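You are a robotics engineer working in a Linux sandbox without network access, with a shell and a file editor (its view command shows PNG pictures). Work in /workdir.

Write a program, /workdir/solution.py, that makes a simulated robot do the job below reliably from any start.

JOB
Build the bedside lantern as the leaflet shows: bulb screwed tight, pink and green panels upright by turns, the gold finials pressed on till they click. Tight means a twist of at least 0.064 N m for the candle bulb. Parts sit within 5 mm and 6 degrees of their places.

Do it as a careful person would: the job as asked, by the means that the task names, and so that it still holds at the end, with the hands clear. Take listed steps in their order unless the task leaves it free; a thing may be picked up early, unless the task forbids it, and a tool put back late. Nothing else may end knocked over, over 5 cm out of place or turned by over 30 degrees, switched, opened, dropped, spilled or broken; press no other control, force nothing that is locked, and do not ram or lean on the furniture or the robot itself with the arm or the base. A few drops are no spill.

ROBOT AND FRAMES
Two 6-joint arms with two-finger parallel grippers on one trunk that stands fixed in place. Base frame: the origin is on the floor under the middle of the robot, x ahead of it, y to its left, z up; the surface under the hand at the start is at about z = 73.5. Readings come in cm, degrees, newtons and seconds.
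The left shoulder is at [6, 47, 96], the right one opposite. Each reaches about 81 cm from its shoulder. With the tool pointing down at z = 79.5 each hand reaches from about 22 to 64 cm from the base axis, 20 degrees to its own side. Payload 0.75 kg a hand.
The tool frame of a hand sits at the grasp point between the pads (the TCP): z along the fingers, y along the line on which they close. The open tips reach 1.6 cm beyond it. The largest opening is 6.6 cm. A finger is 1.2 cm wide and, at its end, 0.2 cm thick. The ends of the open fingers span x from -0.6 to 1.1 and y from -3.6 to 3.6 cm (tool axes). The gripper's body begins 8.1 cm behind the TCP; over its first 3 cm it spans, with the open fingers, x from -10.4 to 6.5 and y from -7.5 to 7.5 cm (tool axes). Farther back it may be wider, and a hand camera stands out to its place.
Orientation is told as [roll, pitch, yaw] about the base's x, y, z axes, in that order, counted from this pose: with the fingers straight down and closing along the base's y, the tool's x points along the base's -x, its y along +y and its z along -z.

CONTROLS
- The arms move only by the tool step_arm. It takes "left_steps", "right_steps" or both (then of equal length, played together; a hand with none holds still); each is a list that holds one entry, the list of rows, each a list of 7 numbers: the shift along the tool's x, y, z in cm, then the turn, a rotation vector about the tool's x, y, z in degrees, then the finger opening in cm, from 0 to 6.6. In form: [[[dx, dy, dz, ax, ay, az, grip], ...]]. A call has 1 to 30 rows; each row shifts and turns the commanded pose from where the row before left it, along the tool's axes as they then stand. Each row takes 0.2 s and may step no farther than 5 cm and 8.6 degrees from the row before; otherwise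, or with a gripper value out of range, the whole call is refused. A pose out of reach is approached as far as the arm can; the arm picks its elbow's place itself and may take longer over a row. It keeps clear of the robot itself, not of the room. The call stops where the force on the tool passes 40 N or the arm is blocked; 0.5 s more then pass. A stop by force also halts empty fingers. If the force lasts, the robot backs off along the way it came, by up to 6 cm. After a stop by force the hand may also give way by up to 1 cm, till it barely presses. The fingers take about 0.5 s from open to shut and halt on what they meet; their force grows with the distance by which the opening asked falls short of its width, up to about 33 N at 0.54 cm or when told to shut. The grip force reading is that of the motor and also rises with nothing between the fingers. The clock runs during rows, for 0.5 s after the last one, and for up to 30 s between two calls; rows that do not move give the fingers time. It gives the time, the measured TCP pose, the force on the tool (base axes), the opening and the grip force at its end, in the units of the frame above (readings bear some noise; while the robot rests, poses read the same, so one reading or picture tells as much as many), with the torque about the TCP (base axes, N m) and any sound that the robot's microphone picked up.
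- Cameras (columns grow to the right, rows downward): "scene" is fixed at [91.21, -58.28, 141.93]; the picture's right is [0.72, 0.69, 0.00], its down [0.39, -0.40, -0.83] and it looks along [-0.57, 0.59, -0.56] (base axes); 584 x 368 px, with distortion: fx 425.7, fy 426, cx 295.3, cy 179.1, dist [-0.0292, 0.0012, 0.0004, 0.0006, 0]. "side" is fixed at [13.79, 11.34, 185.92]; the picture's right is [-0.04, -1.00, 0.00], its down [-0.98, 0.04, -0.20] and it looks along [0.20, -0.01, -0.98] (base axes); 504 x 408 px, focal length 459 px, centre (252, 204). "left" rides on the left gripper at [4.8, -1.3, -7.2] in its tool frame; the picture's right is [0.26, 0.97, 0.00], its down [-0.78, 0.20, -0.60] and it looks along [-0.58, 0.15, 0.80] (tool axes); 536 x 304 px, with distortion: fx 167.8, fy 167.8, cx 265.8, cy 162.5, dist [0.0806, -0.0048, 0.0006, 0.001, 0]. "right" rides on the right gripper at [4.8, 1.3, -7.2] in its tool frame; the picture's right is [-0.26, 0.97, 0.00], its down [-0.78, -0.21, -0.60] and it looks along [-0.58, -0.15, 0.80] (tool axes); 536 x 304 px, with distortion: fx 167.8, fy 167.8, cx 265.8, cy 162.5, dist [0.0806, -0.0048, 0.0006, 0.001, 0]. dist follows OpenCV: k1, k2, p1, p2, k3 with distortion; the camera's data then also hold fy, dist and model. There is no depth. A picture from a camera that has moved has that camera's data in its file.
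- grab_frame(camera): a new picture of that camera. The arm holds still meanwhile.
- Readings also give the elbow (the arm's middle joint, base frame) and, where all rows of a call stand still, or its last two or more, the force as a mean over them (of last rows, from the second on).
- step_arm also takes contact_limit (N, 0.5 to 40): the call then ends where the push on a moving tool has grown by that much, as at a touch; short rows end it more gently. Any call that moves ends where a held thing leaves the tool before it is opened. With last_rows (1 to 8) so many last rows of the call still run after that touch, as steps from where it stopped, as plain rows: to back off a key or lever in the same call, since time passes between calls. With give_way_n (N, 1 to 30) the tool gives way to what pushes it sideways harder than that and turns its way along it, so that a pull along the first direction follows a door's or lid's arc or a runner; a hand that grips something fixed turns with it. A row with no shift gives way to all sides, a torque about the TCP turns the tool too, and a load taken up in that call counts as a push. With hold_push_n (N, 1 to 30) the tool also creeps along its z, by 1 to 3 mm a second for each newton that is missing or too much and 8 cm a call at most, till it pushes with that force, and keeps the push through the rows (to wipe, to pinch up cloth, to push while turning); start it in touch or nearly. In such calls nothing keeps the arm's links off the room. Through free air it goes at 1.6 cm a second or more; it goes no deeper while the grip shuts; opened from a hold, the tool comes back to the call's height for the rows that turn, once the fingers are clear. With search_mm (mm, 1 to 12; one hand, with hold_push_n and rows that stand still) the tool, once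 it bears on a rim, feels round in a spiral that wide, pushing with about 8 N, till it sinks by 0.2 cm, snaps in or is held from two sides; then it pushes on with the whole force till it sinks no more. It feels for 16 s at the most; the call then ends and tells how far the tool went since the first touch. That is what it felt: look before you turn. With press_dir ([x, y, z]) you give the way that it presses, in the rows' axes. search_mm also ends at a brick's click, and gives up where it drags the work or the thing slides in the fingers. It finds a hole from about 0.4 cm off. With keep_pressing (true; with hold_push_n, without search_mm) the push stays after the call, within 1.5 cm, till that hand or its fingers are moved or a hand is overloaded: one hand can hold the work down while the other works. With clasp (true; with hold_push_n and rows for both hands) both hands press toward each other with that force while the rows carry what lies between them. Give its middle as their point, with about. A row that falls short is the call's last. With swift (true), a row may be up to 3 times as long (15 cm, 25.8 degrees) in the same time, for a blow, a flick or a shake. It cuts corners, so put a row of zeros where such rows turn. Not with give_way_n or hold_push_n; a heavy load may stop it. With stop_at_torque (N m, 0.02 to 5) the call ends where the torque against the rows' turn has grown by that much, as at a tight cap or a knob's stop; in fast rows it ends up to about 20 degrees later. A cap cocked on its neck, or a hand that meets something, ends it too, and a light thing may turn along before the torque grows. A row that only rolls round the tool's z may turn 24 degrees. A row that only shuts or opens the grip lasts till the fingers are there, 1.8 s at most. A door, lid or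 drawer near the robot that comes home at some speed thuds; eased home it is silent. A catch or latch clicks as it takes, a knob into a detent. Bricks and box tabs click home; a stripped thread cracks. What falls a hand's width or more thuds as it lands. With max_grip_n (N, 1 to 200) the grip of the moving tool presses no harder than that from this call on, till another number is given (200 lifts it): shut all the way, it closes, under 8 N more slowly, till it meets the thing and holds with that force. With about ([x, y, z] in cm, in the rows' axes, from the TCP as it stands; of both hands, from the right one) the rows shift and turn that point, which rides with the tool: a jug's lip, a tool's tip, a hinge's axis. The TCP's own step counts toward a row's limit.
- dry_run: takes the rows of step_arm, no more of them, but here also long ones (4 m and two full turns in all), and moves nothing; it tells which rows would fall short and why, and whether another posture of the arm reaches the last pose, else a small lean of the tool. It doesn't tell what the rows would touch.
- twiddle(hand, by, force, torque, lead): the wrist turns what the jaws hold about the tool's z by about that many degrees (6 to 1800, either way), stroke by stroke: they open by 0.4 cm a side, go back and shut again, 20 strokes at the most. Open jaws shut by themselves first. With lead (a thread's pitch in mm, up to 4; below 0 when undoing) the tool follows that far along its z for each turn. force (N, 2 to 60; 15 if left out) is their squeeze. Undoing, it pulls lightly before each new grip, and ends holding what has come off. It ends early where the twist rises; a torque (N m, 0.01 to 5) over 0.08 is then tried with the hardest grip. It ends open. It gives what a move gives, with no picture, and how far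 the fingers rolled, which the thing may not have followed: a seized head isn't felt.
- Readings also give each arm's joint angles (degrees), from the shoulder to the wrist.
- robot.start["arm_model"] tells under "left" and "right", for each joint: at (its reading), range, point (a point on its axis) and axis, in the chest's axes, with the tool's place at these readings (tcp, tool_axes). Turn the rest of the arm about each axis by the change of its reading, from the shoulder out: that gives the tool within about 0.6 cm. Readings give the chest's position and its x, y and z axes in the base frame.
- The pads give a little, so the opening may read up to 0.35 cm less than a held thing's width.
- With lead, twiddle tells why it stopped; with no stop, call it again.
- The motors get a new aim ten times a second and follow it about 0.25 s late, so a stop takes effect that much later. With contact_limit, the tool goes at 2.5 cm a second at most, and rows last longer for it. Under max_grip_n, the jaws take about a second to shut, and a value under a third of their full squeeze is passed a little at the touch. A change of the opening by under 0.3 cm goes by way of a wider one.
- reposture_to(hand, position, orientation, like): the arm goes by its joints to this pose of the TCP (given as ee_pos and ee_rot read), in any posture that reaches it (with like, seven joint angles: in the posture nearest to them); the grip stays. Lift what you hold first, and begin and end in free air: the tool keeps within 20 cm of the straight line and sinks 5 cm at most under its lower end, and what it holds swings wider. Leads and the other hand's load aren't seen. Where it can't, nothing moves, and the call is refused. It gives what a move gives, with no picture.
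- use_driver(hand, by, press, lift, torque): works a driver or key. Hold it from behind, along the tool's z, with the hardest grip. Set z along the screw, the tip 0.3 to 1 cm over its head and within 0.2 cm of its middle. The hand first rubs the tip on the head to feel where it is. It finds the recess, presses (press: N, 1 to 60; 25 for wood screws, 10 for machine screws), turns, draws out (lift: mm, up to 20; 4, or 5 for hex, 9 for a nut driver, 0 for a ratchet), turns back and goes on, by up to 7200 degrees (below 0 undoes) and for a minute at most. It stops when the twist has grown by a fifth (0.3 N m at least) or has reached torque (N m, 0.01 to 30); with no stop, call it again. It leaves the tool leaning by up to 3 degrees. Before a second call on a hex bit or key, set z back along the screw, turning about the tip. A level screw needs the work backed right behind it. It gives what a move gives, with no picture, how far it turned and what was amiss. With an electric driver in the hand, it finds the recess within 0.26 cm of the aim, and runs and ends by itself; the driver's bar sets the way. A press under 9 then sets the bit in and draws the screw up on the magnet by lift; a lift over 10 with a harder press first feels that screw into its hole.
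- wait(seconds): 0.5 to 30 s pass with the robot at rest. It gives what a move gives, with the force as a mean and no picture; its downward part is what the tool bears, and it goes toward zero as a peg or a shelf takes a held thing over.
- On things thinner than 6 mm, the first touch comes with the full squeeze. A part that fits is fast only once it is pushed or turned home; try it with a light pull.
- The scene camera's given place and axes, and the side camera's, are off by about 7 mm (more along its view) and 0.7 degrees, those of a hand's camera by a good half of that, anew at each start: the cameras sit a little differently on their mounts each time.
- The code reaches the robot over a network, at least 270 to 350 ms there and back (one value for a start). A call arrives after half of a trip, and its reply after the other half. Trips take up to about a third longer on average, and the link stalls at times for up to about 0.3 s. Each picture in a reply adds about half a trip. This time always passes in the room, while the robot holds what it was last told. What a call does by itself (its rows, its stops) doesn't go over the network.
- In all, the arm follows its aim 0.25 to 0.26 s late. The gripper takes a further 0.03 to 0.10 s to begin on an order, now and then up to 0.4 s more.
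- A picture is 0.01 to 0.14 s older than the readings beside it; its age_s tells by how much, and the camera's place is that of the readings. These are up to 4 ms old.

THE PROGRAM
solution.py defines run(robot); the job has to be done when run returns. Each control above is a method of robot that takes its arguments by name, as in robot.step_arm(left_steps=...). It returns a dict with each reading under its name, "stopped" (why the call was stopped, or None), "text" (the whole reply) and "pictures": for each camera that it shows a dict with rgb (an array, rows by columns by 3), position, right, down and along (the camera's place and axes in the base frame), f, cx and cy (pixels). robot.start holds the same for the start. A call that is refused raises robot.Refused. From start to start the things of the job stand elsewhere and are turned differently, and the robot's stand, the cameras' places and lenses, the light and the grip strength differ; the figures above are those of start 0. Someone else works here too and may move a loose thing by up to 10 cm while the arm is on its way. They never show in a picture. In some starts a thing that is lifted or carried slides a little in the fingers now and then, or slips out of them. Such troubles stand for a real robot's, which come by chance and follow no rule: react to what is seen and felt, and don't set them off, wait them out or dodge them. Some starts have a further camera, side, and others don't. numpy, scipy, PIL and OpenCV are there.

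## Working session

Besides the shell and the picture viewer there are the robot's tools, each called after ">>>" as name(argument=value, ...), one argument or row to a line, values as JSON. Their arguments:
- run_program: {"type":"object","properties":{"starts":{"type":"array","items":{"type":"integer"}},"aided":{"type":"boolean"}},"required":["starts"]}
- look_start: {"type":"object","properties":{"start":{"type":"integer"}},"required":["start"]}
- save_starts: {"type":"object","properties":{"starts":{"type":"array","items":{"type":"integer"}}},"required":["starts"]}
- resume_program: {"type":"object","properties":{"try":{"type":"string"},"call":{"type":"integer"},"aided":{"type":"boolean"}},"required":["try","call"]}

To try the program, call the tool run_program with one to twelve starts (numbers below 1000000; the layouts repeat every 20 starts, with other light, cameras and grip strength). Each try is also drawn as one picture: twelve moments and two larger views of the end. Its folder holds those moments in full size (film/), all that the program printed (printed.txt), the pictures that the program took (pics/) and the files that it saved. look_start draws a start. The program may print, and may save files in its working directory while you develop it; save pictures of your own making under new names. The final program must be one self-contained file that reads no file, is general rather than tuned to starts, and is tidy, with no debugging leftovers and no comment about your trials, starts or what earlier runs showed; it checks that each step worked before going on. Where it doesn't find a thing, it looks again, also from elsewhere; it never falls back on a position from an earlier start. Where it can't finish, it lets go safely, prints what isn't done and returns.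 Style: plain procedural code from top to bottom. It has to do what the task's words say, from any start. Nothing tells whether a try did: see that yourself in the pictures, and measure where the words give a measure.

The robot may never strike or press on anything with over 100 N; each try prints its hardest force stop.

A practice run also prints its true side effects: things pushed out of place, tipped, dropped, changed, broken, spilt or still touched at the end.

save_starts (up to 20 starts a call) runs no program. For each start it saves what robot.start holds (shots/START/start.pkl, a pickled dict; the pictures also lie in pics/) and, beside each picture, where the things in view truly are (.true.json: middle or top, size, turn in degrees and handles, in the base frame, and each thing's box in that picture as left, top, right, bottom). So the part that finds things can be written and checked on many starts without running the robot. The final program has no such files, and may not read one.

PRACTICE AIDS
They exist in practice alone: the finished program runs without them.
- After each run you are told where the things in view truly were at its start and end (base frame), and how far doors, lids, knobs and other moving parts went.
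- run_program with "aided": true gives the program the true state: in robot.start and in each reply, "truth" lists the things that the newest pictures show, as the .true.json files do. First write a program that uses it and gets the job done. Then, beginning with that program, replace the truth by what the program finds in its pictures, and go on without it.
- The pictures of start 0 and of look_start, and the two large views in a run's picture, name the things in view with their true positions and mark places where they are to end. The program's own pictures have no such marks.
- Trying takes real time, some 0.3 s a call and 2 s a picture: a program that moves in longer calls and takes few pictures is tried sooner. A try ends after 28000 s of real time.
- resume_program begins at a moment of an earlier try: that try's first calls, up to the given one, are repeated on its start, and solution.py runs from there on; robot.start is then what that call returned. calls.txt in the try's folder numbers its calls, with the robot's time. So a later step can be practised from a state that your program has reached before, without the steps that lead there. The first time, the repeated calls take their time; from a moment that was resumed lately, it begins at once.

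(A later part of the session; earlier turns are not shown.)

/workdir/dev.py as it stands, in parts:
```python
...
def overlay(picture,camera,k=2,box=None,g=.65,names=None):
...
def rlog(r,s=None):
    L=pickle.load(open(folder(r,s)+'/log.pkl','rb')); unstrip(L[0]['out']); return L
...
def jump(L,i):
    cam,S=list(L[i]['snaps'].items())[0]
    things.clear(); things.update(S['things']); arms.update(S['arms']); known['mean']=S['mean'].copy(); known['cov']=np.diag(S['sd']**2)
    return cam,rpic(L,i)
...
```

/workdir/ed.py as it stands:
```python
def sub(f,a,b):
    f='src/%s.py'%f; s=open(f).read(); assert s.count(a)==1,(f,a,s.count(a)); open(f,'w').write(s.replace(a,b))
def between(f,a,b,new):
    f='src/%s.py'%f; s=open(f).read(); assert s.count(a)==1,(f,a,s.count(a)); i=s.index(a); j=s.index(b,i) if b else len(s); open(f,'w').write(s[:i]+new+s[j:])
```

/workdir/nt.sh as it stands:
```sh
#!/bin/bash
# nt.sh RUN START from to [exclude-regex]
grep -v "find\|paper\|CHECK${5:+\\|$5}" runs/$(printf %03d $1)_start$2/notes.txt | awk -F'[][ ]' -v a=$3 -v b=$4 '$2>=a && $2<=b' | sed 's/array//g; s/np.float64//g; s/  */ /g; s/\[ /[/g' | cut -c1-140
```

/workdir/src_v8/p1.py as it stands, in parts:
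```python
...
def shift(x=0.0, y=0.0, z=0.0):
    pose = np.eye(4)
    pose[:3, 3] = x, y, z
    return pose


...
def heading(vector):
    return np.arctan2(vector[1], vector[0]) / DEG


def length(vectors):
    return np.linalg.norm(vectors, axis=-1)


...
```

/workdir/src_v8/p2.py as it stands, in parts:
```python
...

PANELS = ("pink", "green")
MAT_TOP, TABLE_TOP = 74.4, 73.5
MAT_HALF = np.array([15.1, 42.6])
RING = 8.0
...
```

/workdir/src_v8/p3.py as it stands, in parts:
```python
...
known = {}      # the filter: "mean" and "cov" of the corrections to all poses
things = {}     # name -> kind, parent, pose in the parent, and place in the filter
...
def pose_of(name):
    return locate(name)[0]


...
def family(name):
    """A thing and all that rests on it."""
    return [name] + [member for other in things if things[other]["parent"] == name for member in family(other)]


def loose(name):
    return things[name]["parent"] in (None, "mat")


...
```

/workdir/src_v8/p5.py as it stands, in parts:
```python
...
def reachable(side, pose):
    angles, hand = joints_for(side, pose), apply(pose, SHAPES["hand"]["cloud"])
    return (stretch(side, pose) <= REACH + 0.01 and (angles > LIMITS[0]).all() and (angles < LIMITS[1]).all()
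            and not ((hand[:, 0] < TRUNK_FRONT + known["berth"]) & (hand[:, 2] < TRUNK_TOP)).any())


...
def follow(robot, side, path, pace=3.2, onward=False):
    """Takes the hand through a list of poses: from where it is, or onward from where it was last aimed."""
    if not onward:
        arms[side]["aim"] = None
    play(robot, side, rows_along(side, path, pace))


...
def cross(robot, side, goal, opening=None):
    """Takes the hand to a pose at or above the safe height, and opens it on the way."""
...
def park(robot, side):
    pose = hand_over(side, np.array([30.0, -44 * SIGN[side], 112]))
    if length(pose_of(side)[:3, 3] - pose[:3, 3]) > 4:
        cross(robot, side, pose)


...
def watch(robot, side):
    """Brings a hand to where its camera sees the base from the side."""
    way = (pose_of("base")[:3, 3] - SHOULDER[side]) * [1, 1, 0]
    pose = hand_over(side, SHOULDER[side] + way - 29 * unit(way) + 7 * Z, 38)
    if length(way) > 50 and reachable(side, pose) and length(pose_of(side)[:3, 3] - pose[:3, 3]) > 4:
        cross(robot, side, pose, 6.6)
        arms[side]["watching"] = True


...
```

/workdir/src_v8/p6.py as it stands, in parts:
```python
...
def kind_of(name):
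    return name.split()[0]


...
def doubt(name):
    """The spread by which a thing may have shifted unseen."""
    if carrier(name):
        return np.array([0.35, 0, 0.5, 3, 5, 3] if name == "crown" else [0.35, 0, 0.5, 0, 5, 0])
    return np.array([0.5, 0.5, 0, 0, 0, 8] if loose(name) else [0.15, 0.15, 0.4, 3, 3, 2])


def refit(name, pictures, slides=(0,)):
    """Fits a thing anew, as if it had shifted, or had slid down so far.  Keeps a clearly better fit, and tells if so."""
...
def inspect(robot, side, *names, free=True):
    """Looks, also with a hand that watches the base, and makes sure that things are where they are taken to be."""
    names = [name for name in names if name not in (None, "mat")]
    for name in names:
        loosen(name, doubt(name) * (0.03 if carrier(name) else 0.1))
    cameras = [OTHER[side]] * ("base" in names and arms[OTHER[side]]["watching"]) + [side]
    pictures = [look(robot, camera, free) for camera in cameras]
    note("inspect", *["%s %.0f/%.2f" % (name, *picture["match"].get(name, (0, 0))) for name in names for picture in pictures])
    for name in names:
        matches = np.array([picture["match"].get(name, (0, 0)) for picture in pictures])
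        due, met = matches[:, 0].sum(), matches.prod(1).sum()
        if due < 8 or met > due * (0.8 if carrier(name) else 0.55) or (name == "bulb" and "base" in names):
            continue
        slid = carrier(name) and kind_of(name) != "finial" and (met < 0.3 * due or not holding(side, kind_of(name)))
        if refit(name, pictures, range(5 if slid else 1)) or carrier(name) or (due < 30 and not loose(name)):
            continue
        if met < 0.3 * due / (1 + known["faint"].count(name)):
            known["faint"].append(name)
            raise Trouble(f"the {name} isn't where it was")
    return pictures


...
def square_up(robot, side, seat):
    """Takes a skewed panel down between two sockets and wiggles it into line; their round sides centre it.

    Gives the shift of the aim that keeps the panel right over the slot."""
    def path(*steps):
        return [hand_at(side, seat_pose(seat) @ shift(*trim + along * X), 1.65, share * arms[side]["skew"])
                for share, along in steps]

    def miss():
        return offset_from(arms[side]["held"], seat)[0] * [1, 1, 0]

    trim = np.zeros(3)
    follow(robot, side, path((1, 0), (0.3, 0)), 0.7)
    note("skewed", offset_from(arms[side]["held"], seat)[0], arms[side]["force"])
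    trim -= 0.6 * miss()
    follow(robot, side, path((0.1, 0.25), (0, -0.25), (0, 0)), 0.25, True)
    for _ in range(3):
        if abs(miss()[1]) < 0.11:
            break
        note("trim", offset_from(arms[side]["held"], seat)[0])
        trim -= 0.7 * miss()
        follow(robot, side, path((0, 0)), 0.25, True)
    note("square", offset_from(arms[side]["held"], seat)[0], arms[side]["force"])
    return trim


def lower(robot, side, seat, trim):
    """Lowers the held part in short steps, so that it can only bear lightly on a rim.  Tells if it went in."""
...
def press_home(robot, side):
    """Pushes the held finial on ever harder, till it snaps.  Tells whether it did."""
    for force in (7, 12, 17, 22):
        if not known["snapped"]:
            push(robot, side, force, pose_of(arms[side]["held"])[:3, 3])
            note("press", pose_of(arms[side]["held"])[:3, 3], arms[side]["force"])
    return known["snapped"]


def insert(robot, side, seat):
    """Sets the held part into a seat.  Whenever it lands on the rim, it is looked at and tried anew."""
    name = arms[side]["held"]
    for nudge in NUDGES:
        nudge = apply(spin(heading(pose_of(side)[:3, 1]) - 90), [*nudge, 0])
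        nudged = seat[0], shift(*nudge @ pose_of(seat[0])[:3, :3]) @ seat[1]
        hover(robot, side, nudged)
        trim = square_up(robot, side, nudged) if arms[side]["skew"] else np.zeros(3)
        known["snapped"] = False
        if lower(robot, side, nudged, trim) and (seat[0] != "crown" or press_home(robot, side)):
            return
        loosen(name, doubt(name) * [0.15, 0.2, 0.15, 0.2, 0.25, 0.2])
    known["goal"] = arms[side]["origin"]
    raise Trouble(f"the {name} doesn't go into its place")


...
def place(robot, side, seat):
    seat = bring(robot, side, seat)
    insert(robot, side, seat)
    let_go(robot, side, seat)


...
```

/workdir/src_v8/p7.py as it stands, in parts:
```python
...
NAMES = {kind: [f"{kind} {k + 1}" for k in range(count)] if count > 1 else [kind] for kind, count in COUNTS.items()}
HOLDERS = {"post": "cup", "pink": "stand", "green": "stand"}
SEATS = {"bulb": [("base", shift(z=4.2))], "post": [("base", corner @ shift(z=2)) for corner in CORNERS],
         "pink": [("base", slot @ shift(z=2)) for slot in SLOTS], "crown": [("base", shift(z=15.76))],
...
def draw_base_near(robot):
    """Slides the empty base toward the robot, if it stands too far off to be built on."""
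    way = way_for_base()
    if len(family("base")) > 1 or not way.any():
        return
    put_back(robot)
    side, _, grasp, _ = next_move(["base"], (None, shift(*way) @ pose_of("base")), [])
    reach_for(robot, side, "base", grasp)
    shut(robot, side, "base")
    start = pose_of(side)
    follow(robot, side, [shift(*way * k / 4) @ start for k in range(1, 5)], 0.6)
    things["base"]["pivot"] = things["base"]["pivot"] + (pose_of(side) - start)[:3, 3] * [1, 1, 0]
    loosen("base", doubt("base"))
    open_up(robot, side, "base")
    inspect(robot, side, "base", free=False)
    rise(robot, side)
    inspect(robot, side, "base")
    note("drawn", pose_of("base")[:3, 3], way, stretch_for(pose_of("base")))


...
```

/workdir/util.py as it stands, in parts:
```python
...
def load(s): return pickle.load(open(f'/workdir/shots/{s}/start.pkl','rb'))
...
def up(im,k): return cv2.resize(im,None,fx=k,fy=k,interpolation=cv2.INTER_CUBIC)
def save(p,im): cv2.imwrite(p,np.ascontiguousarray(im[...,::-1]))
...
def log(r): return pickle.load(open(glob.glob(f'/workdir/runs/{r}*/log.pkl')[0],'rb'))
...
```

```bash
cd /workdir && ./nt.sh 20 148 70 95; grep -h "drawn" runs/01[5-9]*/notes.txt runs/020*/notes.txt; grep -l "drawn" runs/01[5-9]*/notes.txt runs/020*/notes.txt; cat dev.py | head -60; cat cpk.py; cat lay.py
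```

```text
[71 164s] inspect finial 1 18/0.86
[71 164s] hover [-0.17 0.05 1.79] 0.45 [-0.04 0.01 -0.06 -0.01 0.01 -0. ]
[72 166s] lower 0.80 [0.04 -0.03 0.91] [-4.3 -2. 3.3]
[73 168s] lower 0.20 [0.12 0.02 0.22] [-4.6 -1.8 3.2]
[74 170s] lower -0.22 [0.19 0.05 0.01] [-4.2 -2.4 8.1]
[76 171s] inspect finial 1 24/0.98
[78 175s] inspect finial 1 11/0.98
[78 175s] placed finial 1 [0.16 0.13 -0. ] 0.29
[78 175s] plan 0.06 right base 15.00
[80 180s] inspect base 78/0.96
[80 180s] at base [-5.17 -0.21 -18.77]
[82 184s] inspect base 94/0.98
[82 184s] at base [-0.79 -0.17 -2.9 ]
[84 186s] inspect base 94/0.95
[84 186s] at base [-0.05 -0.05 -0.07]
[85 188s] opening 2.56
[88 193s] inspect base 92/0.93
[90 196s] inspect base 76/0.97
[90 196s] drawn [47.62 -3.15 74.39] [-3 3 0] 59.69
[90 196s] plan 0.06 right bulb 15.00
[92 200s] inspect bulb 20/1.00
[92 200s] at bulb [-4.76 0.13 -17.46]
[94 203s] inspect bulb 37/0.82
[94 203s] at bulb [-0.81 -0.11 -2.93]
[43 94s] drawn [44.7  -3.43 74.4 ] [43.42 -2.29 74.4 ]
[43 104s] drawn [44.84 -3.47 74.39] [43.44 -2.31 74.4 ]
[90 196s] drawn [47.62 -3.15 74.39] [-3  3  0] 59.69
runs/018_start108/notes.txt
runs/019_start128/notes.txt
runs/020_start148/notes.txt
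import sys,time
from util import load,truth,log,pic,sheet,save,up,gam,ortho,virt
import pickle,glob
for f in sorted(glob.glob('/workdir/src/p[0-9].py')): exec(compile(open(f).read(),f,'exec'))
np.set_printoptions(precision=2,suppress=True,linewidth=190)
KIND={'lantern base':'base','lantern post':'post','plum blossom panel':'pink','bamboo panel':'green','gold finial':'finial','lantern crown':'crown'}
def overlay(picture,camera,k=2,box=None,g=.65,names=None):
    names=names or bodies(); e=outlines(picture,pose_of(camera),names)
    eye,world,outward,rows=place_edges(e,names,camera)
    im=gam(up(picture['rgb'],k),g).copy()
    if len(world):
        off,found=seek_edges(picture,eye,world,outward,e,np.full(len(world),2.5))
        for u,o,f in zip(project(picture,eye,world)[0],off,found):
            col=(0,255,0) if f and abs(o)<.6 else (255,255,0) if f and o>0 else (0,200,255) if f else (255,0,255)
            cv2.circle(im,(int((u[0]+.5)*k*8-4),int((u[1]+.5)*k*8-4)),6,col,-1,cv2.LINE_AA,3)
    return im if box is None else im[box[1]*k:box[3]*k,box[0]*k:box[2]*k]
def from_truth(s,sp=.05):
    n={}
    for t in truth(s):
        k=KIND[t['name']]; n[k]=n.get(k,0)+1; name=k if k in('base','crown') else f'{k} {n[k]}'
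        yaw=t['yaw']+(0 if k in('base','crown') else 0)
        P=shift(*t['centre'][:2],t['foot_top_z'][0])@spin(yaw)
        declare(name,[sp,sp,0,0,0,.7 if k not in('post','finial') else 0],k,None,P)
        if k=='post': declare(f'cup {n[k]}',[sp,sp,0,0,0,0],'cup',None,P)
        if k in('pink','green'): declare(f'stand {k} {n[k]}',[sp,sp,0,0,0,.7],'stand',None,P)
def at_picture(side,picture):
    T=camera_pose(picture)@inverse(things[side+' camera']['pose']); set_angles(side,joints_for(side,T))
def st(n): return known['mean'][things[n]['slot']]
def sd(n): return np.sqrt(np.diag(known['cov']))[things[n]['slot']]
def restore(f='t1.pkl'):
    P,th,cov=pickle.load(open(f,'rb')); set_up(log('003')[0][2]); things.update(th); known['cov']=cov; return P
def goto(P,i):
    m,a,side,p,rep=P[i]; take_readings(rep); known['mean']=m.copy(); arms[side]['angles']=a; return side,p
def zoom(p,camera,at,size=6,px=500,names=None,upv=Z,dots=True,g=.6):
    eye=pose_of(camera); at=np.array(at,float); a=at-eye[:3,3]; D=length(a); a=a/D; r=unit(np.cross(a,upv)); dn=np.cross(a,r)
    U,V=np.meshgrid(*[(np.arange(px)-px/2+.5)/px*size]*2)
    im=gam(sample(p['rgb'],project(p,eye,at+U[...,None]*r+V[...,None]*dn)[0]),g).copy()
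    if dots:
        names=names or bodies(); e=outlines(p,eye,names); _,W,O,_=place_edges(e,names,camera); W=W-eye[:3,3]; W=W/(W@a)[:,None]*D
        for w in W:
            u=np.array([w@r,w@dn])/size*px+px/2-.5
            if abs(u).max()<3000: cv2.circle(im,(int(u[0]*8),int(u[1]*8)),10,(0,255,0),-1,cv2.LINE_AA,3)
    return im
def unstrip(o):
    if 'pictures' in o:
        for p in o['pictures'].values():
            if p['rgb'].ndim<3: p['rgb']=cv2.imdecode(p['rgb'],cv2.IMREAD_COLOR)
    return o
def folder(r,s=None): return sorted(glob.glob(f'/workdir/runs/{r:03d}_start{s}' if s is not None else f'/workdir/runs/{r:03d}_*'))[0]
def rlog(r,s=None):
    L=pickle.load(open(folder(r,s)+'/log.pkl','rb')); unstrip(L[0]['out']); return L
def rpic(L,i): c,p=list(unstrip(L[i]['out'])['pictures'].items())[0]; return prepare(p,c)
def jump(L,i):
    cam,S=list(L[i]['snaps'].items())[0]
    things.clear(); things.update(S['things']); arms.update(S['arms']); known['mean']=S['mean'].copy(); known['cov']=np.diag(S['sd']**2)
    return cam,rpic(L,i)
def shots(L): return [i for i,l in enumerate(L) if l['name']=='grab_frame']
def scat(x,y,c=None,title='',size=(300,260)):
    im=np.full((size[1],size[0],3),255,np.uint8); x=np.array(x,float);y=np.array(y,float); c=np.zeros(len(x),int) if c is None else np.unique(c,return_inverse=True)[1]
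    cols=[(0,0,255),(255,0,0),(0,160,0),(200,150,0),(180,0,180),(0,180,180),(0,0,0),(120,120,120)]
from dev import *
import zlib
def resume(r,s,c):
    cp=pickle.load(open(glob.glob('runs/%03d_start%d*'%(r,s))[0]+'/cp.pkl','rb'))
    c=max(k for k in cp if k<=c)
    kn,th,ar=pickle.loads(zlib.decompress(cp[c])); things.clear(); things.update(th); arms.update(ar); known.update(kn); return c
def show(kind=''):
    for n in bodies():
        if n.startswith(kind) and 'finger' not in n: P=pose_of(n); print(n,things[n]['parent'],P[:3,3],'z',P[:3,2],'head %.0f'%heading(P[:3,0]))
if __name__=='__main__':
    print(resume(*map(int,sys.argv[1:4]))); show(sys.argv[4] if len(sys.argv)>4 else '')


# dev only: lay a finial down with its tip toward the robot before the job
_LAID = []
_build = build
def lay_down(robot):
    k = int(round(sum(abs(x) for x in robot.start["left_ee_pos"] + robot.start["right_ee_pos"]) * 100))
    saved = SIDE_GRASPS["finial"]; SIDE_GRASPS["finial"] = GRASPS["finial"] + saved
    try:
        names = [n for n in NAMES["finial"] if present(n) and not lies(pose_of(n))]
        room = floor_plan(); M = pose_of("mat")
        spots = [apply(M, [x, y, 0]) for x in (-1, -4, 2, -7, 5, 8) for y in (-52, -55, -49)]
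        spot = max(spots, key=lambda p: min(9, room.query(p[:2])[0]))
        seats = [(None, shift(*spot[:2], ground(spot)) @ spin(h) @ RESTS["finial"][1][0]) for h in (180, 150, -150, 90, -90)]
        for seat in seats:
            cost, side, name, grasp = best_move("finial", {n: pose_of(n) for n in names}, seat, 5)
            if side: break
        else: return
        note("LAY", cost, side, name, seat[1][:3, 3], heading(seat[1][:3, 2]))
        known["goal"] = seat; pick(robot, side, name, grasp); place(robot, side, seat)
        spots = [apply(M, [-17.9, y, 0]) for y in (-38, -34, -42, -30, -26)]
        spot = max(spots, key=lambda p: min(6, room.query(p[:2])[0]))
        seat = (None, shift(*spot[:2], TABLE_TOP) @ spin(180 + k % 21 - 10) @ RESTS["finial"][1][0])
        cost, side, name, grasp = best_move("finial", {name: pose_of(name)}, seat, 9)
        note("LAY2", cost, side, name, seat[1][:3, 3], heading(seat[1][:3, 2]))
        if side:
            known["goal"] = seat; pick(robot, side, name, grasp); place(robot, side, seat)
    finally:
        SIDE_GRASPS["finial"] = saved
def build(robot):
    if not _LAID:
        _LAID.append(1); lay_down(robot)
    _build(robot)
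```

```bash
cd /workdir && cat > t.py <<'E'
from dev import *
for r,s,a,b in ((20,148,84,91),(18,108,36,44)):
    L=rlog(r,s)
    for i in range(a,b):
        l=L[i]; o=l['out']
        if l['name']=='grab_frame':
            jump(L,i); print(i,'base',pose_of('base')[:3,3],heading(pose_of('base')[:3,0]),'hand',pose_of('right')[:3,3]); 
        else: print(i,l['name'],[np.round(o[k],2) for k in('right_ee_pos','right_ee_rot','right_contact_force','right_opening')], l['arms']['right']['command'][:3,3])
E
python t.py
```

```text
84 base [49.08 -4.7  74.39] 56.61888982338429 hand [49.07 -4.77 79.67]
85 step_arm [array([48.87, -4.73, 79.66]), array([ -1.2, -15.4,  35.4]), array([1.7, 1.7, 6. ]), np.float64(2.56)] [48.92 -4.46 80.25]
86 step_arm [array([47.46, -3.14, 79.69]), array([ -1.8, -15.6,  34.2]), array([-2.5, -7.7,  2. ]), np.float64(2.56)] [46.18 -1.24 80.69]
87 step_arm [array([47.47, -3.13, 79.7 ]), array([ -1.8, -15.6,  34.2]), array([-1.2, -1.5, -0.3]), np.float64(4.25)] [47.89 -2.67 81.47]
88 base [47.67 -3.07 74.39] 57.41793609737087 hand [47.62 -3.13 79.53]
89 step_arm [array([47.62, -3.28, 99.23]), array([ -1.9, -15.9,  33.1]), array([-11.1, -12.6,  -5.4]), np.float64(4.25)] [ 47.67  -3.09 100.19]
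90 base [47.62 -3.15 74.39] 57.345168077452854 hand [47.63 -3.18 99.03]
36 step_arm [array([48.88, -4.69, 79.66]), array([ -1.1, -15.2,  35.4]), array([-0.7, -0.8,  1.8]), np.float64(4.29)] [48.95 -4.5  80.13]
37 base [49.1  -4.75 74.4 ] 56.609159665330985 hand [48.99 -4.78 79.54]
38 step_arm [array([48.89, -4.75, 79.51]), array([ -1.2, -15.2,  35.7]), array([4.3, 4. , 7.4]), np.float64(2.57)] [48.94 -4.5  80.11]
39 step_arm [array([44.49, -3.39, 79.56]), array([ -1.4, -15.7,  34.1]), array([12.1,  9.6, -6.1]), np.float64(2.56)] [43.55 -1.69 81.89]
40 step_arm [array([44.46, -3.37, 79.56]), array([ -1.3, -15.7,  34.1]), array([ 1.9,  4.9, -1.4]), np.float64(4.27)] [44.9  -2.9  81.21]
41 base [44.72 -3.41 74.4 ] 56.21625104166573 hand [44.59 -3.5  79.48]
42 step_arm [array([44.54, -3.64, 99.18]), array([ -1.6, -15.7,  33.3]), array([ -9.7, -10.4,  -4.7]), np.float64(4.27)] [ 44.71  -3.38 100.03]
43 base [44.7  -3.43 74.4 ] 55.966672431280074 hand [44.5  -3.58 99.07]
```

```bash
cd /workdir && grep -H "TROUBLE" runs/01[4678]*/notes.txt runs/020*/notes.txt | sed 's#runs/##; s#/notes.txt:# #' | grep -v "^014\|^016" | cut -c1-130; echo; grep -H "gone" runs/01[78]*/notes.txt runs/020*/notes.txt | sed 's#runs/##; s#/notes.txt:# #'
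```

```text
017_start80 [588 989s] TROUBLE the finial 3 doesn't lie as it seemed
017_start80 [699 1195s] TROUBLE the finial 6 doesn't lie as it seemed
017_start85 [617 1062s] TROUBLE the finial 2 isn't where it was
017_start93 [531 927s] TROUBLE the finial 1 isn't where it was
017_start93 [668 1177s] TROUBLE there is no way to bring the finial 5 to its place
017_start93 [676 1192s] TROUBLE there is no way to bring the finial 5 to its place
017_start93 [685 1215s] TROUBLE there is no way to bring the finial 5 to its place
017_start93 [693 1230s] TROUBLE there is no way to bring the finial 5 to its place
017_start93 [701 1245s] TROUBLE there is no way to bring the finial 5 to its place
017_start93 [709 1260s] TROUBLE there is no way to bring the finial 5 to its place
017_start93 [715 1273s] TROUBLE the left arm was stopped: out of reach
017_start93 [723 1286s] TROUBLE there is no way to bring the finial 5 to its place
017_start93 [727 1300s] TROUBLE the left arm was stopped: out of reach
017_start93 [735 1312s] TROUBLE there is no way to bring the finial 5 to its place
017_start93 [743 1333s] TROUBLE there is no way to bring the finial 5 to its place
017_start94 [627 1042s] TROUBLE the finial 5 isn't where it was
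017_start95 [703 1227s] TROUBLE no finial could be put in its place
017_start95 [766 1335s] TROUBLE no finial could be put in its place
017_start97 [537 886s] TROUBLE a green doesn't sit as it should
017_start97 [698 1167s] TROUBLE the finial 4 isn't where it was
017_start98 [37 81s] TROUBLE the bulb isn't where it was
017_start98 [458 776s] TROUBLE a pink doesn't sit as it should
017_start99 [535 917s] TROUBLE the crown isn't where it was
018_start100 [661 1149s] TROUBLE the finial 6 doesn't lie as it seemed
018_start103 [679 1229s] TROUBLE the finial 6 isn't where it was
018_start107 [736 1325s] TROUBLE there is no way to bring the finial 6 to its place
018_start107 [744 1345s] TROUBLE there is no way to bring the finial 6 to its place
018_start107 [752 1363s] TROUBLE there is no way to bring the finial 6 to its place
018_start107 [761 1389s] TROUBLE there is no way to bring the finial 6 to its place
018_start107 [769 1406s] TROUBLE there is no way to bring the finial 6 to its place
018_start107 [777 1424s] TROUBLE there is no way to bring the finial 6 to its place
018_start107 [785 1442s] TROUBLE there is no way to bring the finial 6 to its place
018_start107 [793 1460s] TROUBLE there is no way to bring the finial 6 to its place
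018_start107 [801 1477s] TROUBLE there is no way to bring the finial 6 to its place
018_start107 [809 1494s] TROUBLE there is no way to bring the finial 6 to its place
018_start107 [817 1511s] TROUBLE there is no way to bring the finial 6 to its place
018_start107 [825 1528s] TROUBLE there is no way to bring the finial 6 to its place
018_start108 [664 1168s] TROUBLE the finial 6 isn't where it was
018_start110 [641 1072s] TROUBLE the finial 3 isn't where it was
018_start111 [37 92s] TROUBLE the bulb isn't where it was
018_start111 [720 1274s] TROUBLE the finial 6 doesn't lie as it seemed
018_start112 [536 925s] TROUBLE the crown isn't where it was
018_start115 [186 379s] TROUBLE the post 2 isn't where it was
020_start133 [574 1054s] TROUBLE the base isn't where it was
020_start133 [589 1087s] TROUBLE the right arm was stopped: out of reach
020_start133 [600 1109s] TROUBLE the right arm was stopped: out of reach
020_start133 [612 1132s] TROUBLE the right arm was stopped: out of reach
020_start139 [60 140s] TROUBLE the finial 4 doesn't lie as it seemed
020_start143 [725 1293s] TROUBLE the finial 2 doesn't go into its place
020_start143 [898 1630s] TROUBLE the finial 1 doesn't lie as it seemed
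020_start147 [776 1386s] TROUBLE the finial 1 doesn't lie as it seemed
020_start148 [583 1065s] TROUBLE the green 1 can't be brought to its place as it is held

017_start80 [597 1008s] gone finial 3
017_start85 [626 1076s] gone finial 2
017_start93 [287 511s] gone finial 6
017_start93 [390 677s] gone finial 5
017_start93 [526 912s] gone finial 4
017_start93 [540 941s] gone finial 1
017_start94 [636 1058s] gone finial 5
017_start95 [584 1011s] gone finial 6
017_start97 [624 1030s] gone finial 5
017_start97 [706 1178s] gone finial 4
017_start98 [467 795s] gone finial 4
017_start99 [544 934s] gone crown
018_start103 [688 1244s] gone finial 6
018_start108 [673 1182s] gone finial 6
018_start110 [650 1086s] gone finial 3
018_start112 [545 943s] gone crown
```

```bash
cd /workdir && cat fk2.py; cat fake.py | head -80; cat drop.py
```

```text
from fake import *
import fake
def setup2(seed):
    g=np.random.default_rng(seed); robot=Fake(3); set_up(robot.start)
    ext=lambda a,b: a+(b-a)*g.beta(.5,.5)
    M=shift(ext(33,50),ext(-6,12.5),MAT_TOP)@spin(g.uniform(-2.5,2.5)); declare('mat',[0]*6,'mat',None,M); T=M@shift(-42.4,0,-MAT_TOP); c={}
    for t in truth(3):
        k=KIND[t['name']]; c[k]=c.get(k,0)+1; name=NAMES[k][c[k]-1]; P=T@shift(*t['centre'][:2],MAT_TOP)@spin(t['yaw'])
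        if k=='base' and g.random()<.5: P=shift(g.uniform(0,7),g.uniform(-1.5,1))@P@spin(g.uniform(0,60))
        if k=='crown' and g.random()<.5: P=shift(g.uniform(-2,9),g.uniform(-2,0))@P@spin(g.uniform(0,60))
        if k!='finial': declare(name,[0]*6,k,None,P)
        if k in HOLDERS: declare('holder of '+name,[0]*6,HOLDERS[k],None,P)
    declare('ring',[0]*6,'ring',None,M@shift(14,-5))
    def free(p,r):
        c=obstacles(); c=c[(c[:,2]>MAT_TOP+.05)&(c[:,2]<MAT_TOP+5)]; return KDTree(c[:,:2]).query(p[:2])[0]>r
    while not free(p:=apply(M,[ext(5,16),g.uniform(-18,2),0]),2.6): pass
    declare('bulb',[0]*6,'bulb',None,shift(*p))
    for k,(x,y) in enumerate([(-13,-35.5),(-7.5,-35.5),(-2,-35.5),(-13,-40),(-7.5,-40),(3,-38)]):
        while True:
            d=g.uniform(0,14)*np.array([np.cos(a:=g.uniform(0,7)),np.sin(a)]); q=np.array([x+d[0],y+d[1],0]); p=apply(M,q); rest=np.eye(4)
            e=abs(q[:2])-(MAT_HALF+1)
            if -.2<e.max()<.9:
                ax=int(np.argmax(e)); q[ax]=np.sign(q[ax])*(MAT_HALF[ax]+1+g.uniform(1.3,2.2)); p=apply(M,q); rest=spin(heading(np.eye(3)[ax]*np.sign(q[ax]))+g.uniform(-10,10))@RESTS['finial'][1][0]
            if free(p,2.2) and p[0]>18.5: break
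        declare(f'finial {k+1}',[0]*6,'finial',None,shift(*p[:2],float(ground(p)))@rest)
    for k in SIDES: resume_control(robot,k)
    return robot
if __name__=='__main__':
  for n in range(*map(int,sys.argv[1:])):
    robot=setup2(n); plans=[]; t=time.time()
    dev.note=lambda *a: plans.append('%s%s%s%.0f/%.1f'%((a[2] or '-')[0].upper(),(a[3] or '--')[:2],a[4][:1].upper(),a[5] or 0,a[1])) if a[0]=='plan' and (a[1]>3.5 or a[4]) else plans.append('DRAWN %s %.1f'%(a[2][:2],a[3])) if a[0]=='drawn' else None
    print(n,'mat',pose_of('mat')[:2,3].round(),'base',pose_of('base')[:2,3].round(),'bulb',pose_of('bulb')[:2,3].round(),'lying',[(*pose_of(f)[:2,3].round().tolist(),round(heading(pose_of(f)[:3,2]))) for f in NAMES['finial'] if lies(pose_of(f))])
    try: survey(robot,0); build(robot); wind_up(robot); assert not not_done()
    except Trouble as e: print('   TROUBLE',e,[(f,pose_of(f)[:2,3].round()) for f in NAMES['finial'] if loose(f)][:3])
    print('   ',' '.join(plans),'| %.0f s cpu %.0f'%(robot.t,time.time()-t),flush=True)
# kinematic dry run of the whole job on a layout's truth
from dev import *
import dev
class Fake:
    class Refused(Exception): pass
    def __init__(s,n):
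        s.start=load(n); s.q={k:joints_for(k,read_pose(s.start,k)) for k in SIDES}; s.cmd={k:read_pose(s.start,k) for k in SIDES}; s.op={k:6.6 for k in SIDES}; s.t=0; s.turned=0; s.n=0; s.room=2
    def reply(s,stopped=None,text=''):
        r=dict(stopped=stopped,text=text,time=s.t); s.n+=1
        for k in SIDES:
            T=chain(k,s.q[k])[0]; r[k+'_ee_pos']=T[:3,3]; r[k+'_ee_rot']=Rotation.from_matrix((T@DOWN)[:3,:3]).as_euler('xyz',degrees=True)
            r[k+'_opening']=s.op[k]; r[k+'_contact_force']=[0,0,0]; r[k+'_moment']=[0,0,0]
        return r
    def settle(s,k):
        c=joints_for(k,s.cmd[k]); L=chain(k,c)[2]; c=c+SAG*L*DEG; F=(FRICTION+DRAG*abs(L))*DEG; s.q[k]=np.clip(s.q[k],c-F,c+F)
    def step_arm(s,**kw):
        k='left' if 'left_steps' in kw else 'right'; text=''; stopped=None
        rows=kw[k+'_steps'][0]; assert len(rows)<=30; s.t+=1+.2*len(rows)
        for r in rows:
            assert length(np.array(r[:3]))<=5 and length(np.array(r[3:6]))<=8.6
            s.cmd[k]=s.cmd[k]@shift(*r[:3])@turn(np.array(r[3:6])*DEG)
            if len(rows)>1: s.settle(k)
            if stretch(k,s.cmd[k])>60.55: text='out of reach'
            q=joints_for(k,s.cmd[k])
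            if (q<LIMITS[0]-3*DEG).any() or (q>LIMITS[1]+3*DEG).any(): print('   limit',k,q/DEG,s.cmd[k][:3,3],[f.name for f in __import__('traceback').extract_stack()[1:-3]])
            if 'stop_at_torque' in kw:
                s.turned+=8
                if s.turned>1080: stopped='torque'; break
            if r[6]==0 and s.op[k]>0 and not arms[k]['held']:
                T=chain(k,s.q[k])[0]; n=min([n for n in bodies() if kind_of(n) in WIDTH],key=lambda n:min(length((pose_of(n)@g)[:3,3]-T[:3,3]) for g in GRASPS[kind_of(n)]+SIDE_GRASPS.get(kind_of(n),[]))); s.op[k]=WIDTH[kind_of(n)]-.1
            elif r[6]>0: s.op[k]=r[6]
            if arms[k]['held'] and 'finial' in arms[k]['held'] and len(rows)==1: text='heard: snap'
            if len(rows)>6 and 'stop_at_torque' not in kw:
                T=chain(k,s.q[k])[0]; c=clearance(k,T,outfit(s.op[k]),s.cloud())
                if c<0.0 and 'draw_base_near' not in [f.name for f in __import__('traceback').extract_stack()]: print('   touch',k,'%.2f'%c,T[:3,3],arms[k]['held'])
        return s.reply(stopped,text)
    def cloud(s):
        if getattr(s,'cn',None)!=s.n: s.cn=s.n; s.c=obstacles()
        return s.c
    def reposture_to(s,hand,position,orientation,like):
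        s.cmd[hand]=read_pose({hand+'_ee_pos':position,hand+'_ee_rot':orientation},hand); s.settle(hand); return s.reply()
def fake_look(robot,side,free=True):
    arms[side]['aim']=None; robot.t+=.5; return {'match':{}}
dev.look=fake_look
dev.review=lambda p:None; dev.try_rests=lambda *a:None
def setup(n):
    robot=Fake(n); set_up(robot.start); find_mat(robot); M=pose_of('mat'); c={}
    for t in truth(n):
        k=KIND[t['name']]; c[k]=c.get(k,0)+1; name=NAMES[k][c[k]-1]; P=shift(*t['centre'][:2],MAT_TOP)@spin(t['yaw'])
        if k!='finial': declare(name,[0]*6,k,None,P)
        if k in HOLDERS: declare('holder of '+name,[0]*6,HOLDERS[k],None,P)
    B=pose_of('base')[:3,3]; b=apply(M,[9,-11,0])
    declare('bulb',[0]*6,'bulb',None,shift(*b)); declare('ring',[0]*6,'ring',None,M@shift(14,-5))
    for k,(x,y) in enumerate([(3.5,-38.5),(-7.5,-35.5),(-7.4,-44.7),(22.5-M[0,3],-45.6),(-13,-35.6),(1.2,-44.7)]):
        declare(f'finial {k+1}',[0]*6,'finial',None,M@shift(x,y)@shift(z=float(ground(apply(M,[x,y,0])))-MAT_TOP)@(lying(1.1,.85)[18] if (k==5 and n in(0,7,10,11)) or (k==2 and n==7) else np.eye(4)))
    for k in SIDES: resume_control(robot,k)
    return robot
if __name__=='__main__':
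  for n in map(int,sys.argv[1:]):
    robot=setup(n); plans=[]; t=time.time()
    dev.note=lambda *a: plans.append('%s%s%s%.0f/%.1f'%((a[2] or '-')[0].upper(),(a[3] or '--')[:2],a[4][:1].upper(),a[5] or 0,a[1])) if a[0]=='plan' else None
    print(n,'base',pose_of('base')[:2,3],[round(length(pose_of('base')[:2,3]-SHOULDER[k][:2])) for k in SIDES])
    try: survey(robot,0); survey(robot,1); build(robot); wind_up(robot); print(not_done())
    except Trouble as e: print('   TROUBLE',e)
    print('   ',' '.join(plans),'| %.0f s %d calls cpu %.0f'%(robot.t,robot.n,time.time()-t),flush=True)


# dev only: injected drops
_DROP = {}
_PLANS = [dict(post=(1, 'low'), finial=(1, 'low'), crown=(0, 'low')),
          dict(post=(2, 'high'), finial=(2, 'high')),
          dict(bulb=(0, 'low'), post=(4, 'mid'), finial=(0, 'mid')),
          dict(pink=(1, 'low'), green=(1, 'low'), crown=(0, 'mid'), finial=(3, 'low')),
          dict(post=(0, 'low'), green=(0, 'mid')),
          dict(post=(5, 'mid'), finial=(4, 'mid'), crown=(0, 'high'))]
def _maybe_drop(robot, side, where):
    name = arms[side]["held"]
    if not name: return
    kind = kind_of(name)
    if _DROP["plan"].get(kind) == (_DROP.get(kind, 0) - 1, where):
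        del _DROP["plan"][kind]
        if where == 'mid': follow(robot, side, [leaned(side, shift(z=4) @ pose_of(side), pose_of(side)[:3, 3])], 1.5)
        note("DROP", name, where, pose_of(name)[:3, 3]); print("DROP", name, where)
        g = min(6.6, WIDTH[kind] + 1.2)
        call(robot, "step_arm", **{side + "_steps": [[[0, 0, 0, 0, 0, 0, g]] * 4 + [[0, 0, 0, 0, 0, 0, 0]] * 4]})
        resume_control(robot, side)
        raise Trouble("dropped on purpose")
_pick = pick
def pick(robot, side, name, grasp):
    if "plan" not in _DROP:
        k = int(round(sum(abs(x) for x in robot.start["left_ee_pos"] + robot.start["right_ee_pos"]) * 100)) % len(_PLANS)
        _DROP["plan"] = dict(_PLANS[k]); note("PLAN", k, _DROP["plan"])
    _pick(robot, side, name, grasp)
    _DROP[kind_of(name)] = _DROP.get(kind_of(name), 0) + 1
    _maybe_drop(robot, side, 'low'); _maybe_drop(robot, side, 'mid')
_rise = rise
def rise(robot, side, pace=2.4):
    _rise(robot, side, pace)
    if "plan" in _DROP: _maybe_drop(robot, side, 'high')
```

```bash
cd /workdir && cat > t.py <<'E'
from dev import *
R=[]
for f in sorted(glob.glob('runs/020_*'))+sorted(glob.glob('runs/018_*')):
    if not glob.glob(f+'/log.pkl'): continue
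    L=pickle.load(open(f+'/log.pkl','rb'))
    idx={int(l[1:].split()[0]) for l in open(f+'/notes.txt') if ' inspect ' in l and ('base' in l or 'crown' in l)}
    for i in idx:
        if 'snaps' not in L[i]: continue
        S=list(L[i]['snaps'].values())[0]; things.clear(); things.update(S['things']); m=S['match']
        for n in ('base','crown'):
            if n in things and len(family(n))>1 and n in m:
                a=np.array([m.get(x,(0,0)) for x in family(n)]); R.append((n=='crown',len(family(n)),m[n][0],m[n][1],a[:,0].sum(),a.prod(1).sum()/a[:,0].sum()))
R=np.array(R)
for c in (0,1):
  for lo,hi in ((2,2),(3,8),(9,14),(15,30)):
    r=R[(R[:,0]==c)&(R[:,1]>=lo)&(R[:,1]<=hi)&(R[:,2]>=8)]
    if len(r): print(c,lo,hi,len(r),'own',np.percentile(r[:,3],[0,1,10,50]),'family',np.percentile(r[:,5],[0,1,10,50]),'due',np.percentile(r[:,4],[1,50]))
E
python t.py; ./nt.sh 18 111 30 50; ./nt.sh 18 115 180 200
```

```text
0 2 2 240 own [0.9  0.92 0.95 1.  ] family [0.81 0.84 0.9  0.98] due [ 8.78 92.38]
0 3 8 753 own [0.68 0.77 0.86 0.96] family [0.66 0.75 0.82 0.9 ] due [ 43.94 143.57]
0 9 14 785 own [0.   0.26 0.6  0.85] family [0.   0.56 0.69 0.81] due [ 15.05 230.71]
0 15 30 368 own [0.   0.13 0.39 0.93] family [0.51 0.57 0.64 0.72] due [117.53 305.16]
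1 2 2 123 own [0.47 0.57 0.64 0.75] family [0.47 0.57 0.65 0.75] due [ 47.5 102.2]
1 3 8 524 own [0.13 0.59 0.68 0.75] family [0.24 0.58 0.66 0.74] due [ 60.53 195.7 ]
[30 48s] rests finial 6 0.80 0.92 [0.08 1. 0. ]
[30 48s] missing []
[30 48s] plan 0.00 right bulb 0.00
[33 86s] inspect bulb 18/1.00
[33 86s] at bulb [-0.12 -0.12 -18.05]
[35 89s] inspect bulb 32/0.52
[35 89s] again bulb 0.44 0.50 [0.03 -0. -0.01 0. 0. 0.34]
[35 89s] at bulb [-0.02 -0.08 -3.11]
[37 92s] inspect bulb 26/0.24
[37 92s] again bulb 0.31 0.42 [0.23 0.02 -0. 0. 0. -6.32]
[37 92s] TROUBLE the bulb isn't where it was
[46 105s] missing []
[46 105s] plan 0.00 right bulb 0.00
[48 109s] inspect bulb 17/1.00
[48 109s] at bulb [-0.12 -0.09 -17.56]
[50 112s] inspect bulb 32/0.53
[50 112s] again bulb 0.47 0.60 [0.05 0. -0.01 0. 0. 0.41]
[50 112s] at bulb [-0.15 -0.03 -3.02]
[180 371s] inspect post 2 17/0.05
[180 371s] again post 2 0.08 0.56 [-0.56 -0.11 0. 0. 0. 0.22]
[180 371s] at post 2 [-6.24 0.59 -10.25]
[182 374s] inspect post 2 58/0.43
[182 374s] again post 2 0.37 0.41 [0.09 0.05 0. 0. 0. -3.36]
[182 374s] at post 2 [-1.45 -0.35 -2.6 ]
[184 376s] inspect post 2 74/0.30
[184 376s] again post 2 0.31 0.36 [0.26 0. -0. 0. 0. 0.82]
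[184 376s] at post 2 [0.07 -0.32 0.04]
[186 379s] inspect post 2 73/0.27
[186 379s] again post 2 0.27 0.30 [0.19 -0.01 -0. 0. 0. -0.66]
[186 379s] TROUBLE the post 2 isn't where it was
[196 396s] missing []
[196 396s] plan 0.65 right post 1 30.00
[199 407s] inspect post 1 12/0.91
[199 407s] at post 1 [-5.88 0.24 -10.49]
```

```bash
cd /workdir && grep -n "post 2" runs/018_start115/notes.txt | cut -c1-140 | head -40; cat > t.py <<'E'
from dev import *
L=rlog(18,115)
ims=[]
for i in (180,182,186):
    cam,p=jump(L,i); ims.append(overlay(p,cam+' camera',k=1,names=['post 2','holder of post 2']))
i=[int(l[1:].split()[0]) for l in open('runs/018_start115/notes.txt') if 'at post 2' in l][-2]
cam,p=jump(L,i); ims.append(overlay(p,cam+' camera',k=1,names=['post 2','holder of post 2']))
save(up(np.vstack([np.hstack(ims[:2]),np.hstack(ims[2:])]),1.5) if False else np.vstack([np.hstack(ims[:2]),np.hstack(ims[2:])]),'v/a.png')
E
python t.py; grep -n "def save" -A4 util.py
```

```text
187:[178 366s] plan 0.66 left post 2  30.00
188:[180 371s] inspect post 2 17/0.05
189:[180 371s] again post 2 0.08 0.56 [-0.56 -0.11  0.    0.    0.    0.22]
190:[180 371s] at post 2 [ -6.24   0.59 -10.25]
191:[182 374s] inspect post 2 58/0.43
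192:[182 374s] again post 2 0.37 0.41 [ 0.09  0.05  0.    0.    0.   -3.36]
193:[182 374s] at post 2 [-1.45 -0.35 -2.6 ]
194:[184 376s] inspect post 2 74/0.30
195:[184 376s] again post 2 0.31 0.36 [ 0.26  0.   -0.    0.    0.    0.82]
196:[184 376s] at post 2 [ 0.07 -0.32  0.04]
197:[186 379s] inspect post 2 73/0.27
198:[186 379s] again post 2 0.27 0.30 [ 0.19 -0.01 -0.    0.    0.   -0.66]
199:[186 379s] TROUBLE the post 2 isn't where it was
226:[226 444s] plan 0.21 left post 2  20.00
227:[229 452s] inspect post 2 28/0.63
228:[229 452s] at post 2 [ -4.08  -0.12 -11.38]
229:[231 455s] inspect post 2 60/0.42
230:[231 455s] again post 2 0.37 0.44 [ 0.   -0.   -0.    0.    0.   -3.24]
231:[231 455s] at post 2 [-0.97  0.09 -2.67]
232:[233 458s] inspect post 2 69/0.37
233:[233 458s] again post 2 0.34 0.38 [ 0.13 -0.03 -0.    0.    0.   -1.42]
234:[233 458s] at post 2 [ 0.03  0.03 -0.14]
236:[236 461s] inspect post 2 63/0.70
237:[236 461s] again post 2 0.64 0.67 [-0.05 -0.01  0.04 -0.1   0.31  0.06]
239:[241 471s] inspect post 2 24/0.99 post 2 64/0.61 base 67/0.98 base 17/1.00
240:[241 471s] again post 2 0.67 0.65 [-0.12 -0.    0.09  0.    0.07  0.01]
241:[244 475s] inspect post 2 19/0.99 post 2 58/0.73 base 67/0.99 base 34/1.00
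242:[244 475s] again post 2 0.72 0.74 [-0.08 -0.    0.09  0.02  0.38 -0.01]
243:[247 479s] inspect post 2 17/0.87 post 2 53/0.69 base 66/0.99 base 35/1.00
244:[247 479s] again post 2 0.68 0.69 [-0.08 -0.    0.1   0.01  0.43 -0.01]
249:[253 486s] inspect post 2 13/0.95 post 2 56/0.89 base 66/0.99 base 36/0.94
250:[256 490s] inspect post 2 20/0.95 post 2 27/0.90 base 65/0.99 base 27/1.00
251:[256 490s] placed post 2 [-0.04 -0.01 -0.07] 0.35
321:[349 623s] sits [('post 5', array([-0.01, -0.01, -0.07]), np.float64(0.26532880353284866)), ('post 1', array([-0.02, -0.03, -0.03]), np.
10:def save(p,im): cv2.imwrite(p,np.ascontiguousarray(im[...,::-1]))
11-def proj(cam,P):
12-    P=np.asarray(P,float); d=P-cam['position']
13-    x=d@cam['right']; y=d@cam['down']; z=d@cam['along']
14-    x=x/z;y=y/zTraceback (most recent call last):
  File "/workdir/t.py", line 8, in <module>
    save(up(np.vstack([np.hstack(ims[:2]),np.hstack(ims[2:])]),1.5) if False else np.vstack([np.hstack(ims[:2]),np.hstack(ims[2:])]),'v/a.png')
    ~~~~^^^^^^^^^^^^^^^^^^^^^^^^^^^^^^^^^^^^^^^^^^^^^^^^^^^^^^^^^^^^^^^^^^^^^^^^^^^^^^^^^^^^^^^^^^^^^^^^^^^^^^^^^^^^^^^^^^^^^^^^^^^^^^^^^^^^^^^
  File "/workdir/util.py", line 10, in save
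    def save(p,im): cv2.imwrite(p,np.ascontiguousarray(im[...,::-1]))
                                                       ~~^^^^^^^^^^
TypeError: string indices must be integers, not 'tuple'
```

```bash
cd /workdir && sed -i '$d' t.py && echo "save('v/a.png',np.vstack([np.hstack(ims[:2]),np.hstack(ims[2:])]))" >> t.py && python t.py
```

```text
(no output)
```

View /workdir/v/a.png

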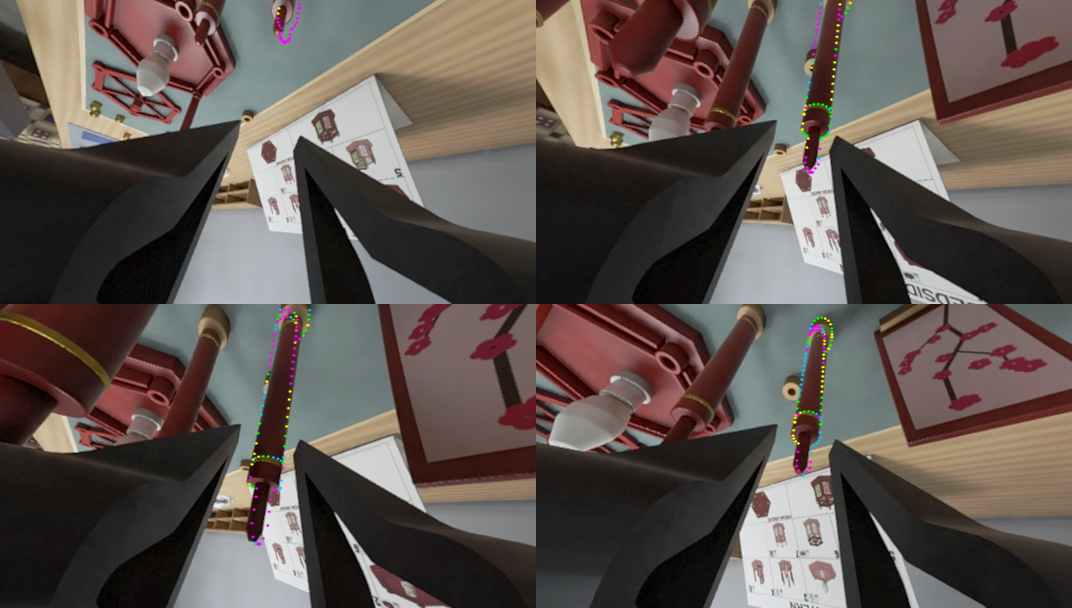

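```bash
cd /workdir && cat > e1.py <<'E'
from ed import *
sub('p5','''    """Brings a hand to where its camera sees the base from the side."""''','''    """Brings a hand to where its camera sees the base from the side, or parks it if there is no such place."""''')
sub('p5','''    if length(way) > 50 and reachable(side, pose) and length(pose_of(side)[:3, 3] - pose[:3, 3]) > 4:
        cross(''','''    if length(way) < 50 or not reachable(side, pose):
        park(robot, side)
    elif length(pose_of(side)[:3, 3] - pose[:3, 3]) > 4:
        cross(''')
sub('p6','''picture["match"].get(name, (0, 0)) for picture in pictures])
        due''','''picture["match"].get(member, (0, 0)) for picture in pictures for member in family(name)])
        due''')
sub('p6','''    return np.array([0.5, 0.5, 0, 0, 0, 8] if loose(name) else''','''    lean = 2 * (kind_of(name) in HOLDERS)
    return np.array([0.5, 0.5, 0, lean, lean, 8] if loose(name) else''')
sub('p6','''        if lower(robot, side, nudged, trim) and (seat[0] != "crown" or press_home(robot, side)):
            return
''','''        if lower(robot, side, nudged, trim):
            return
''')
sub('p6','''    """Pushes the held finial on ever harder, till it snaps.  Tells whether it did."""''','''    """Pushes the held finial on ever harder, till it snaps."""''')
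sub('p6','''arms[side]["force"])
    return known["snapped"]


def insert''','''arms[side]["force"])


def insert''')
sub('p6','''    insert(robot, side, seat)
    let_go''','''    insert(robot, side, seat)
    if seat[0] == "crown":
        press_home(robot, side)
    let_go''')
sub('p7','''    start = pose_of(side)
    follow(robot, side, [shift(*way * k / 4) @ start for k in range(1, 5)], 0.6)
    things["base"]["pivot"] = things["base"]["pivot"] + (pose_of(side) - start)[:3, 3] * [1, 1, 0]
''','''    start, aim, gone = pose_of(side), np.zeros(3), np.zeros(3)
    for _ in range(2):      # the soft arm trails by the base's friction, which the second pull makes up
        follow(robot, side, [shift(*aim + (way - gone) * k / 4) @ start for k in range(1, 5)], 0.6, True)
        aim, gone = aim + way - gone, (pose_of(side) - start)[:3, 3] * [1, 1, 0]
    things["base"]["pivot"] = things["base"]["pivot"] + gone
''')
sub('p7','''HOLDERS = {"post": "cup", "pink": "stand", "green": "stand"}
''','')
sub('p2','''PANELS = ("pink", "green")
''','''PANELS = ("pink", "green")
HOLDERS = {"post": "cup", "pink": "stand", "green": "stand"}
''')
E
python e1.py; cat > t.py <<'E'
from dev import *
import dev
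dev.note=print
L=rlog(18,115)
for i in (182,184,186):
    cam,p=jump(L,i); refit('post 2',[p])
E
python t.py; grep -h "press \[" runs/020_*/notes.txt runs/018_*/notes.txt | wc -l; for f in runs/020_*/notes.txt runs/018_*/notes.txt; do awk '/ press \[/{n++;next} n&&!/heard/{printf "%d",n; n=0} END{print ""}' $f; done
```

```text
again post 2 0.4334356101065896 0.8568831830748814 [ 0.18  0.04 -0.    0.79 -2.31 -1.57] 0
again post 2 0.38 0.7866506340912279 [ 0.17 -0.01 -0.    1.21 -2.08 -2.25] 0
again post 2 0.38 0.7748996427034384 [ 0.15  0.01 -0.    1.25 -2.05 -1.56] 0
79
11

1
11
11
11
11
111

44444444111
11
11
111
111

1111
1
1
11
111
111
11
11
11
```

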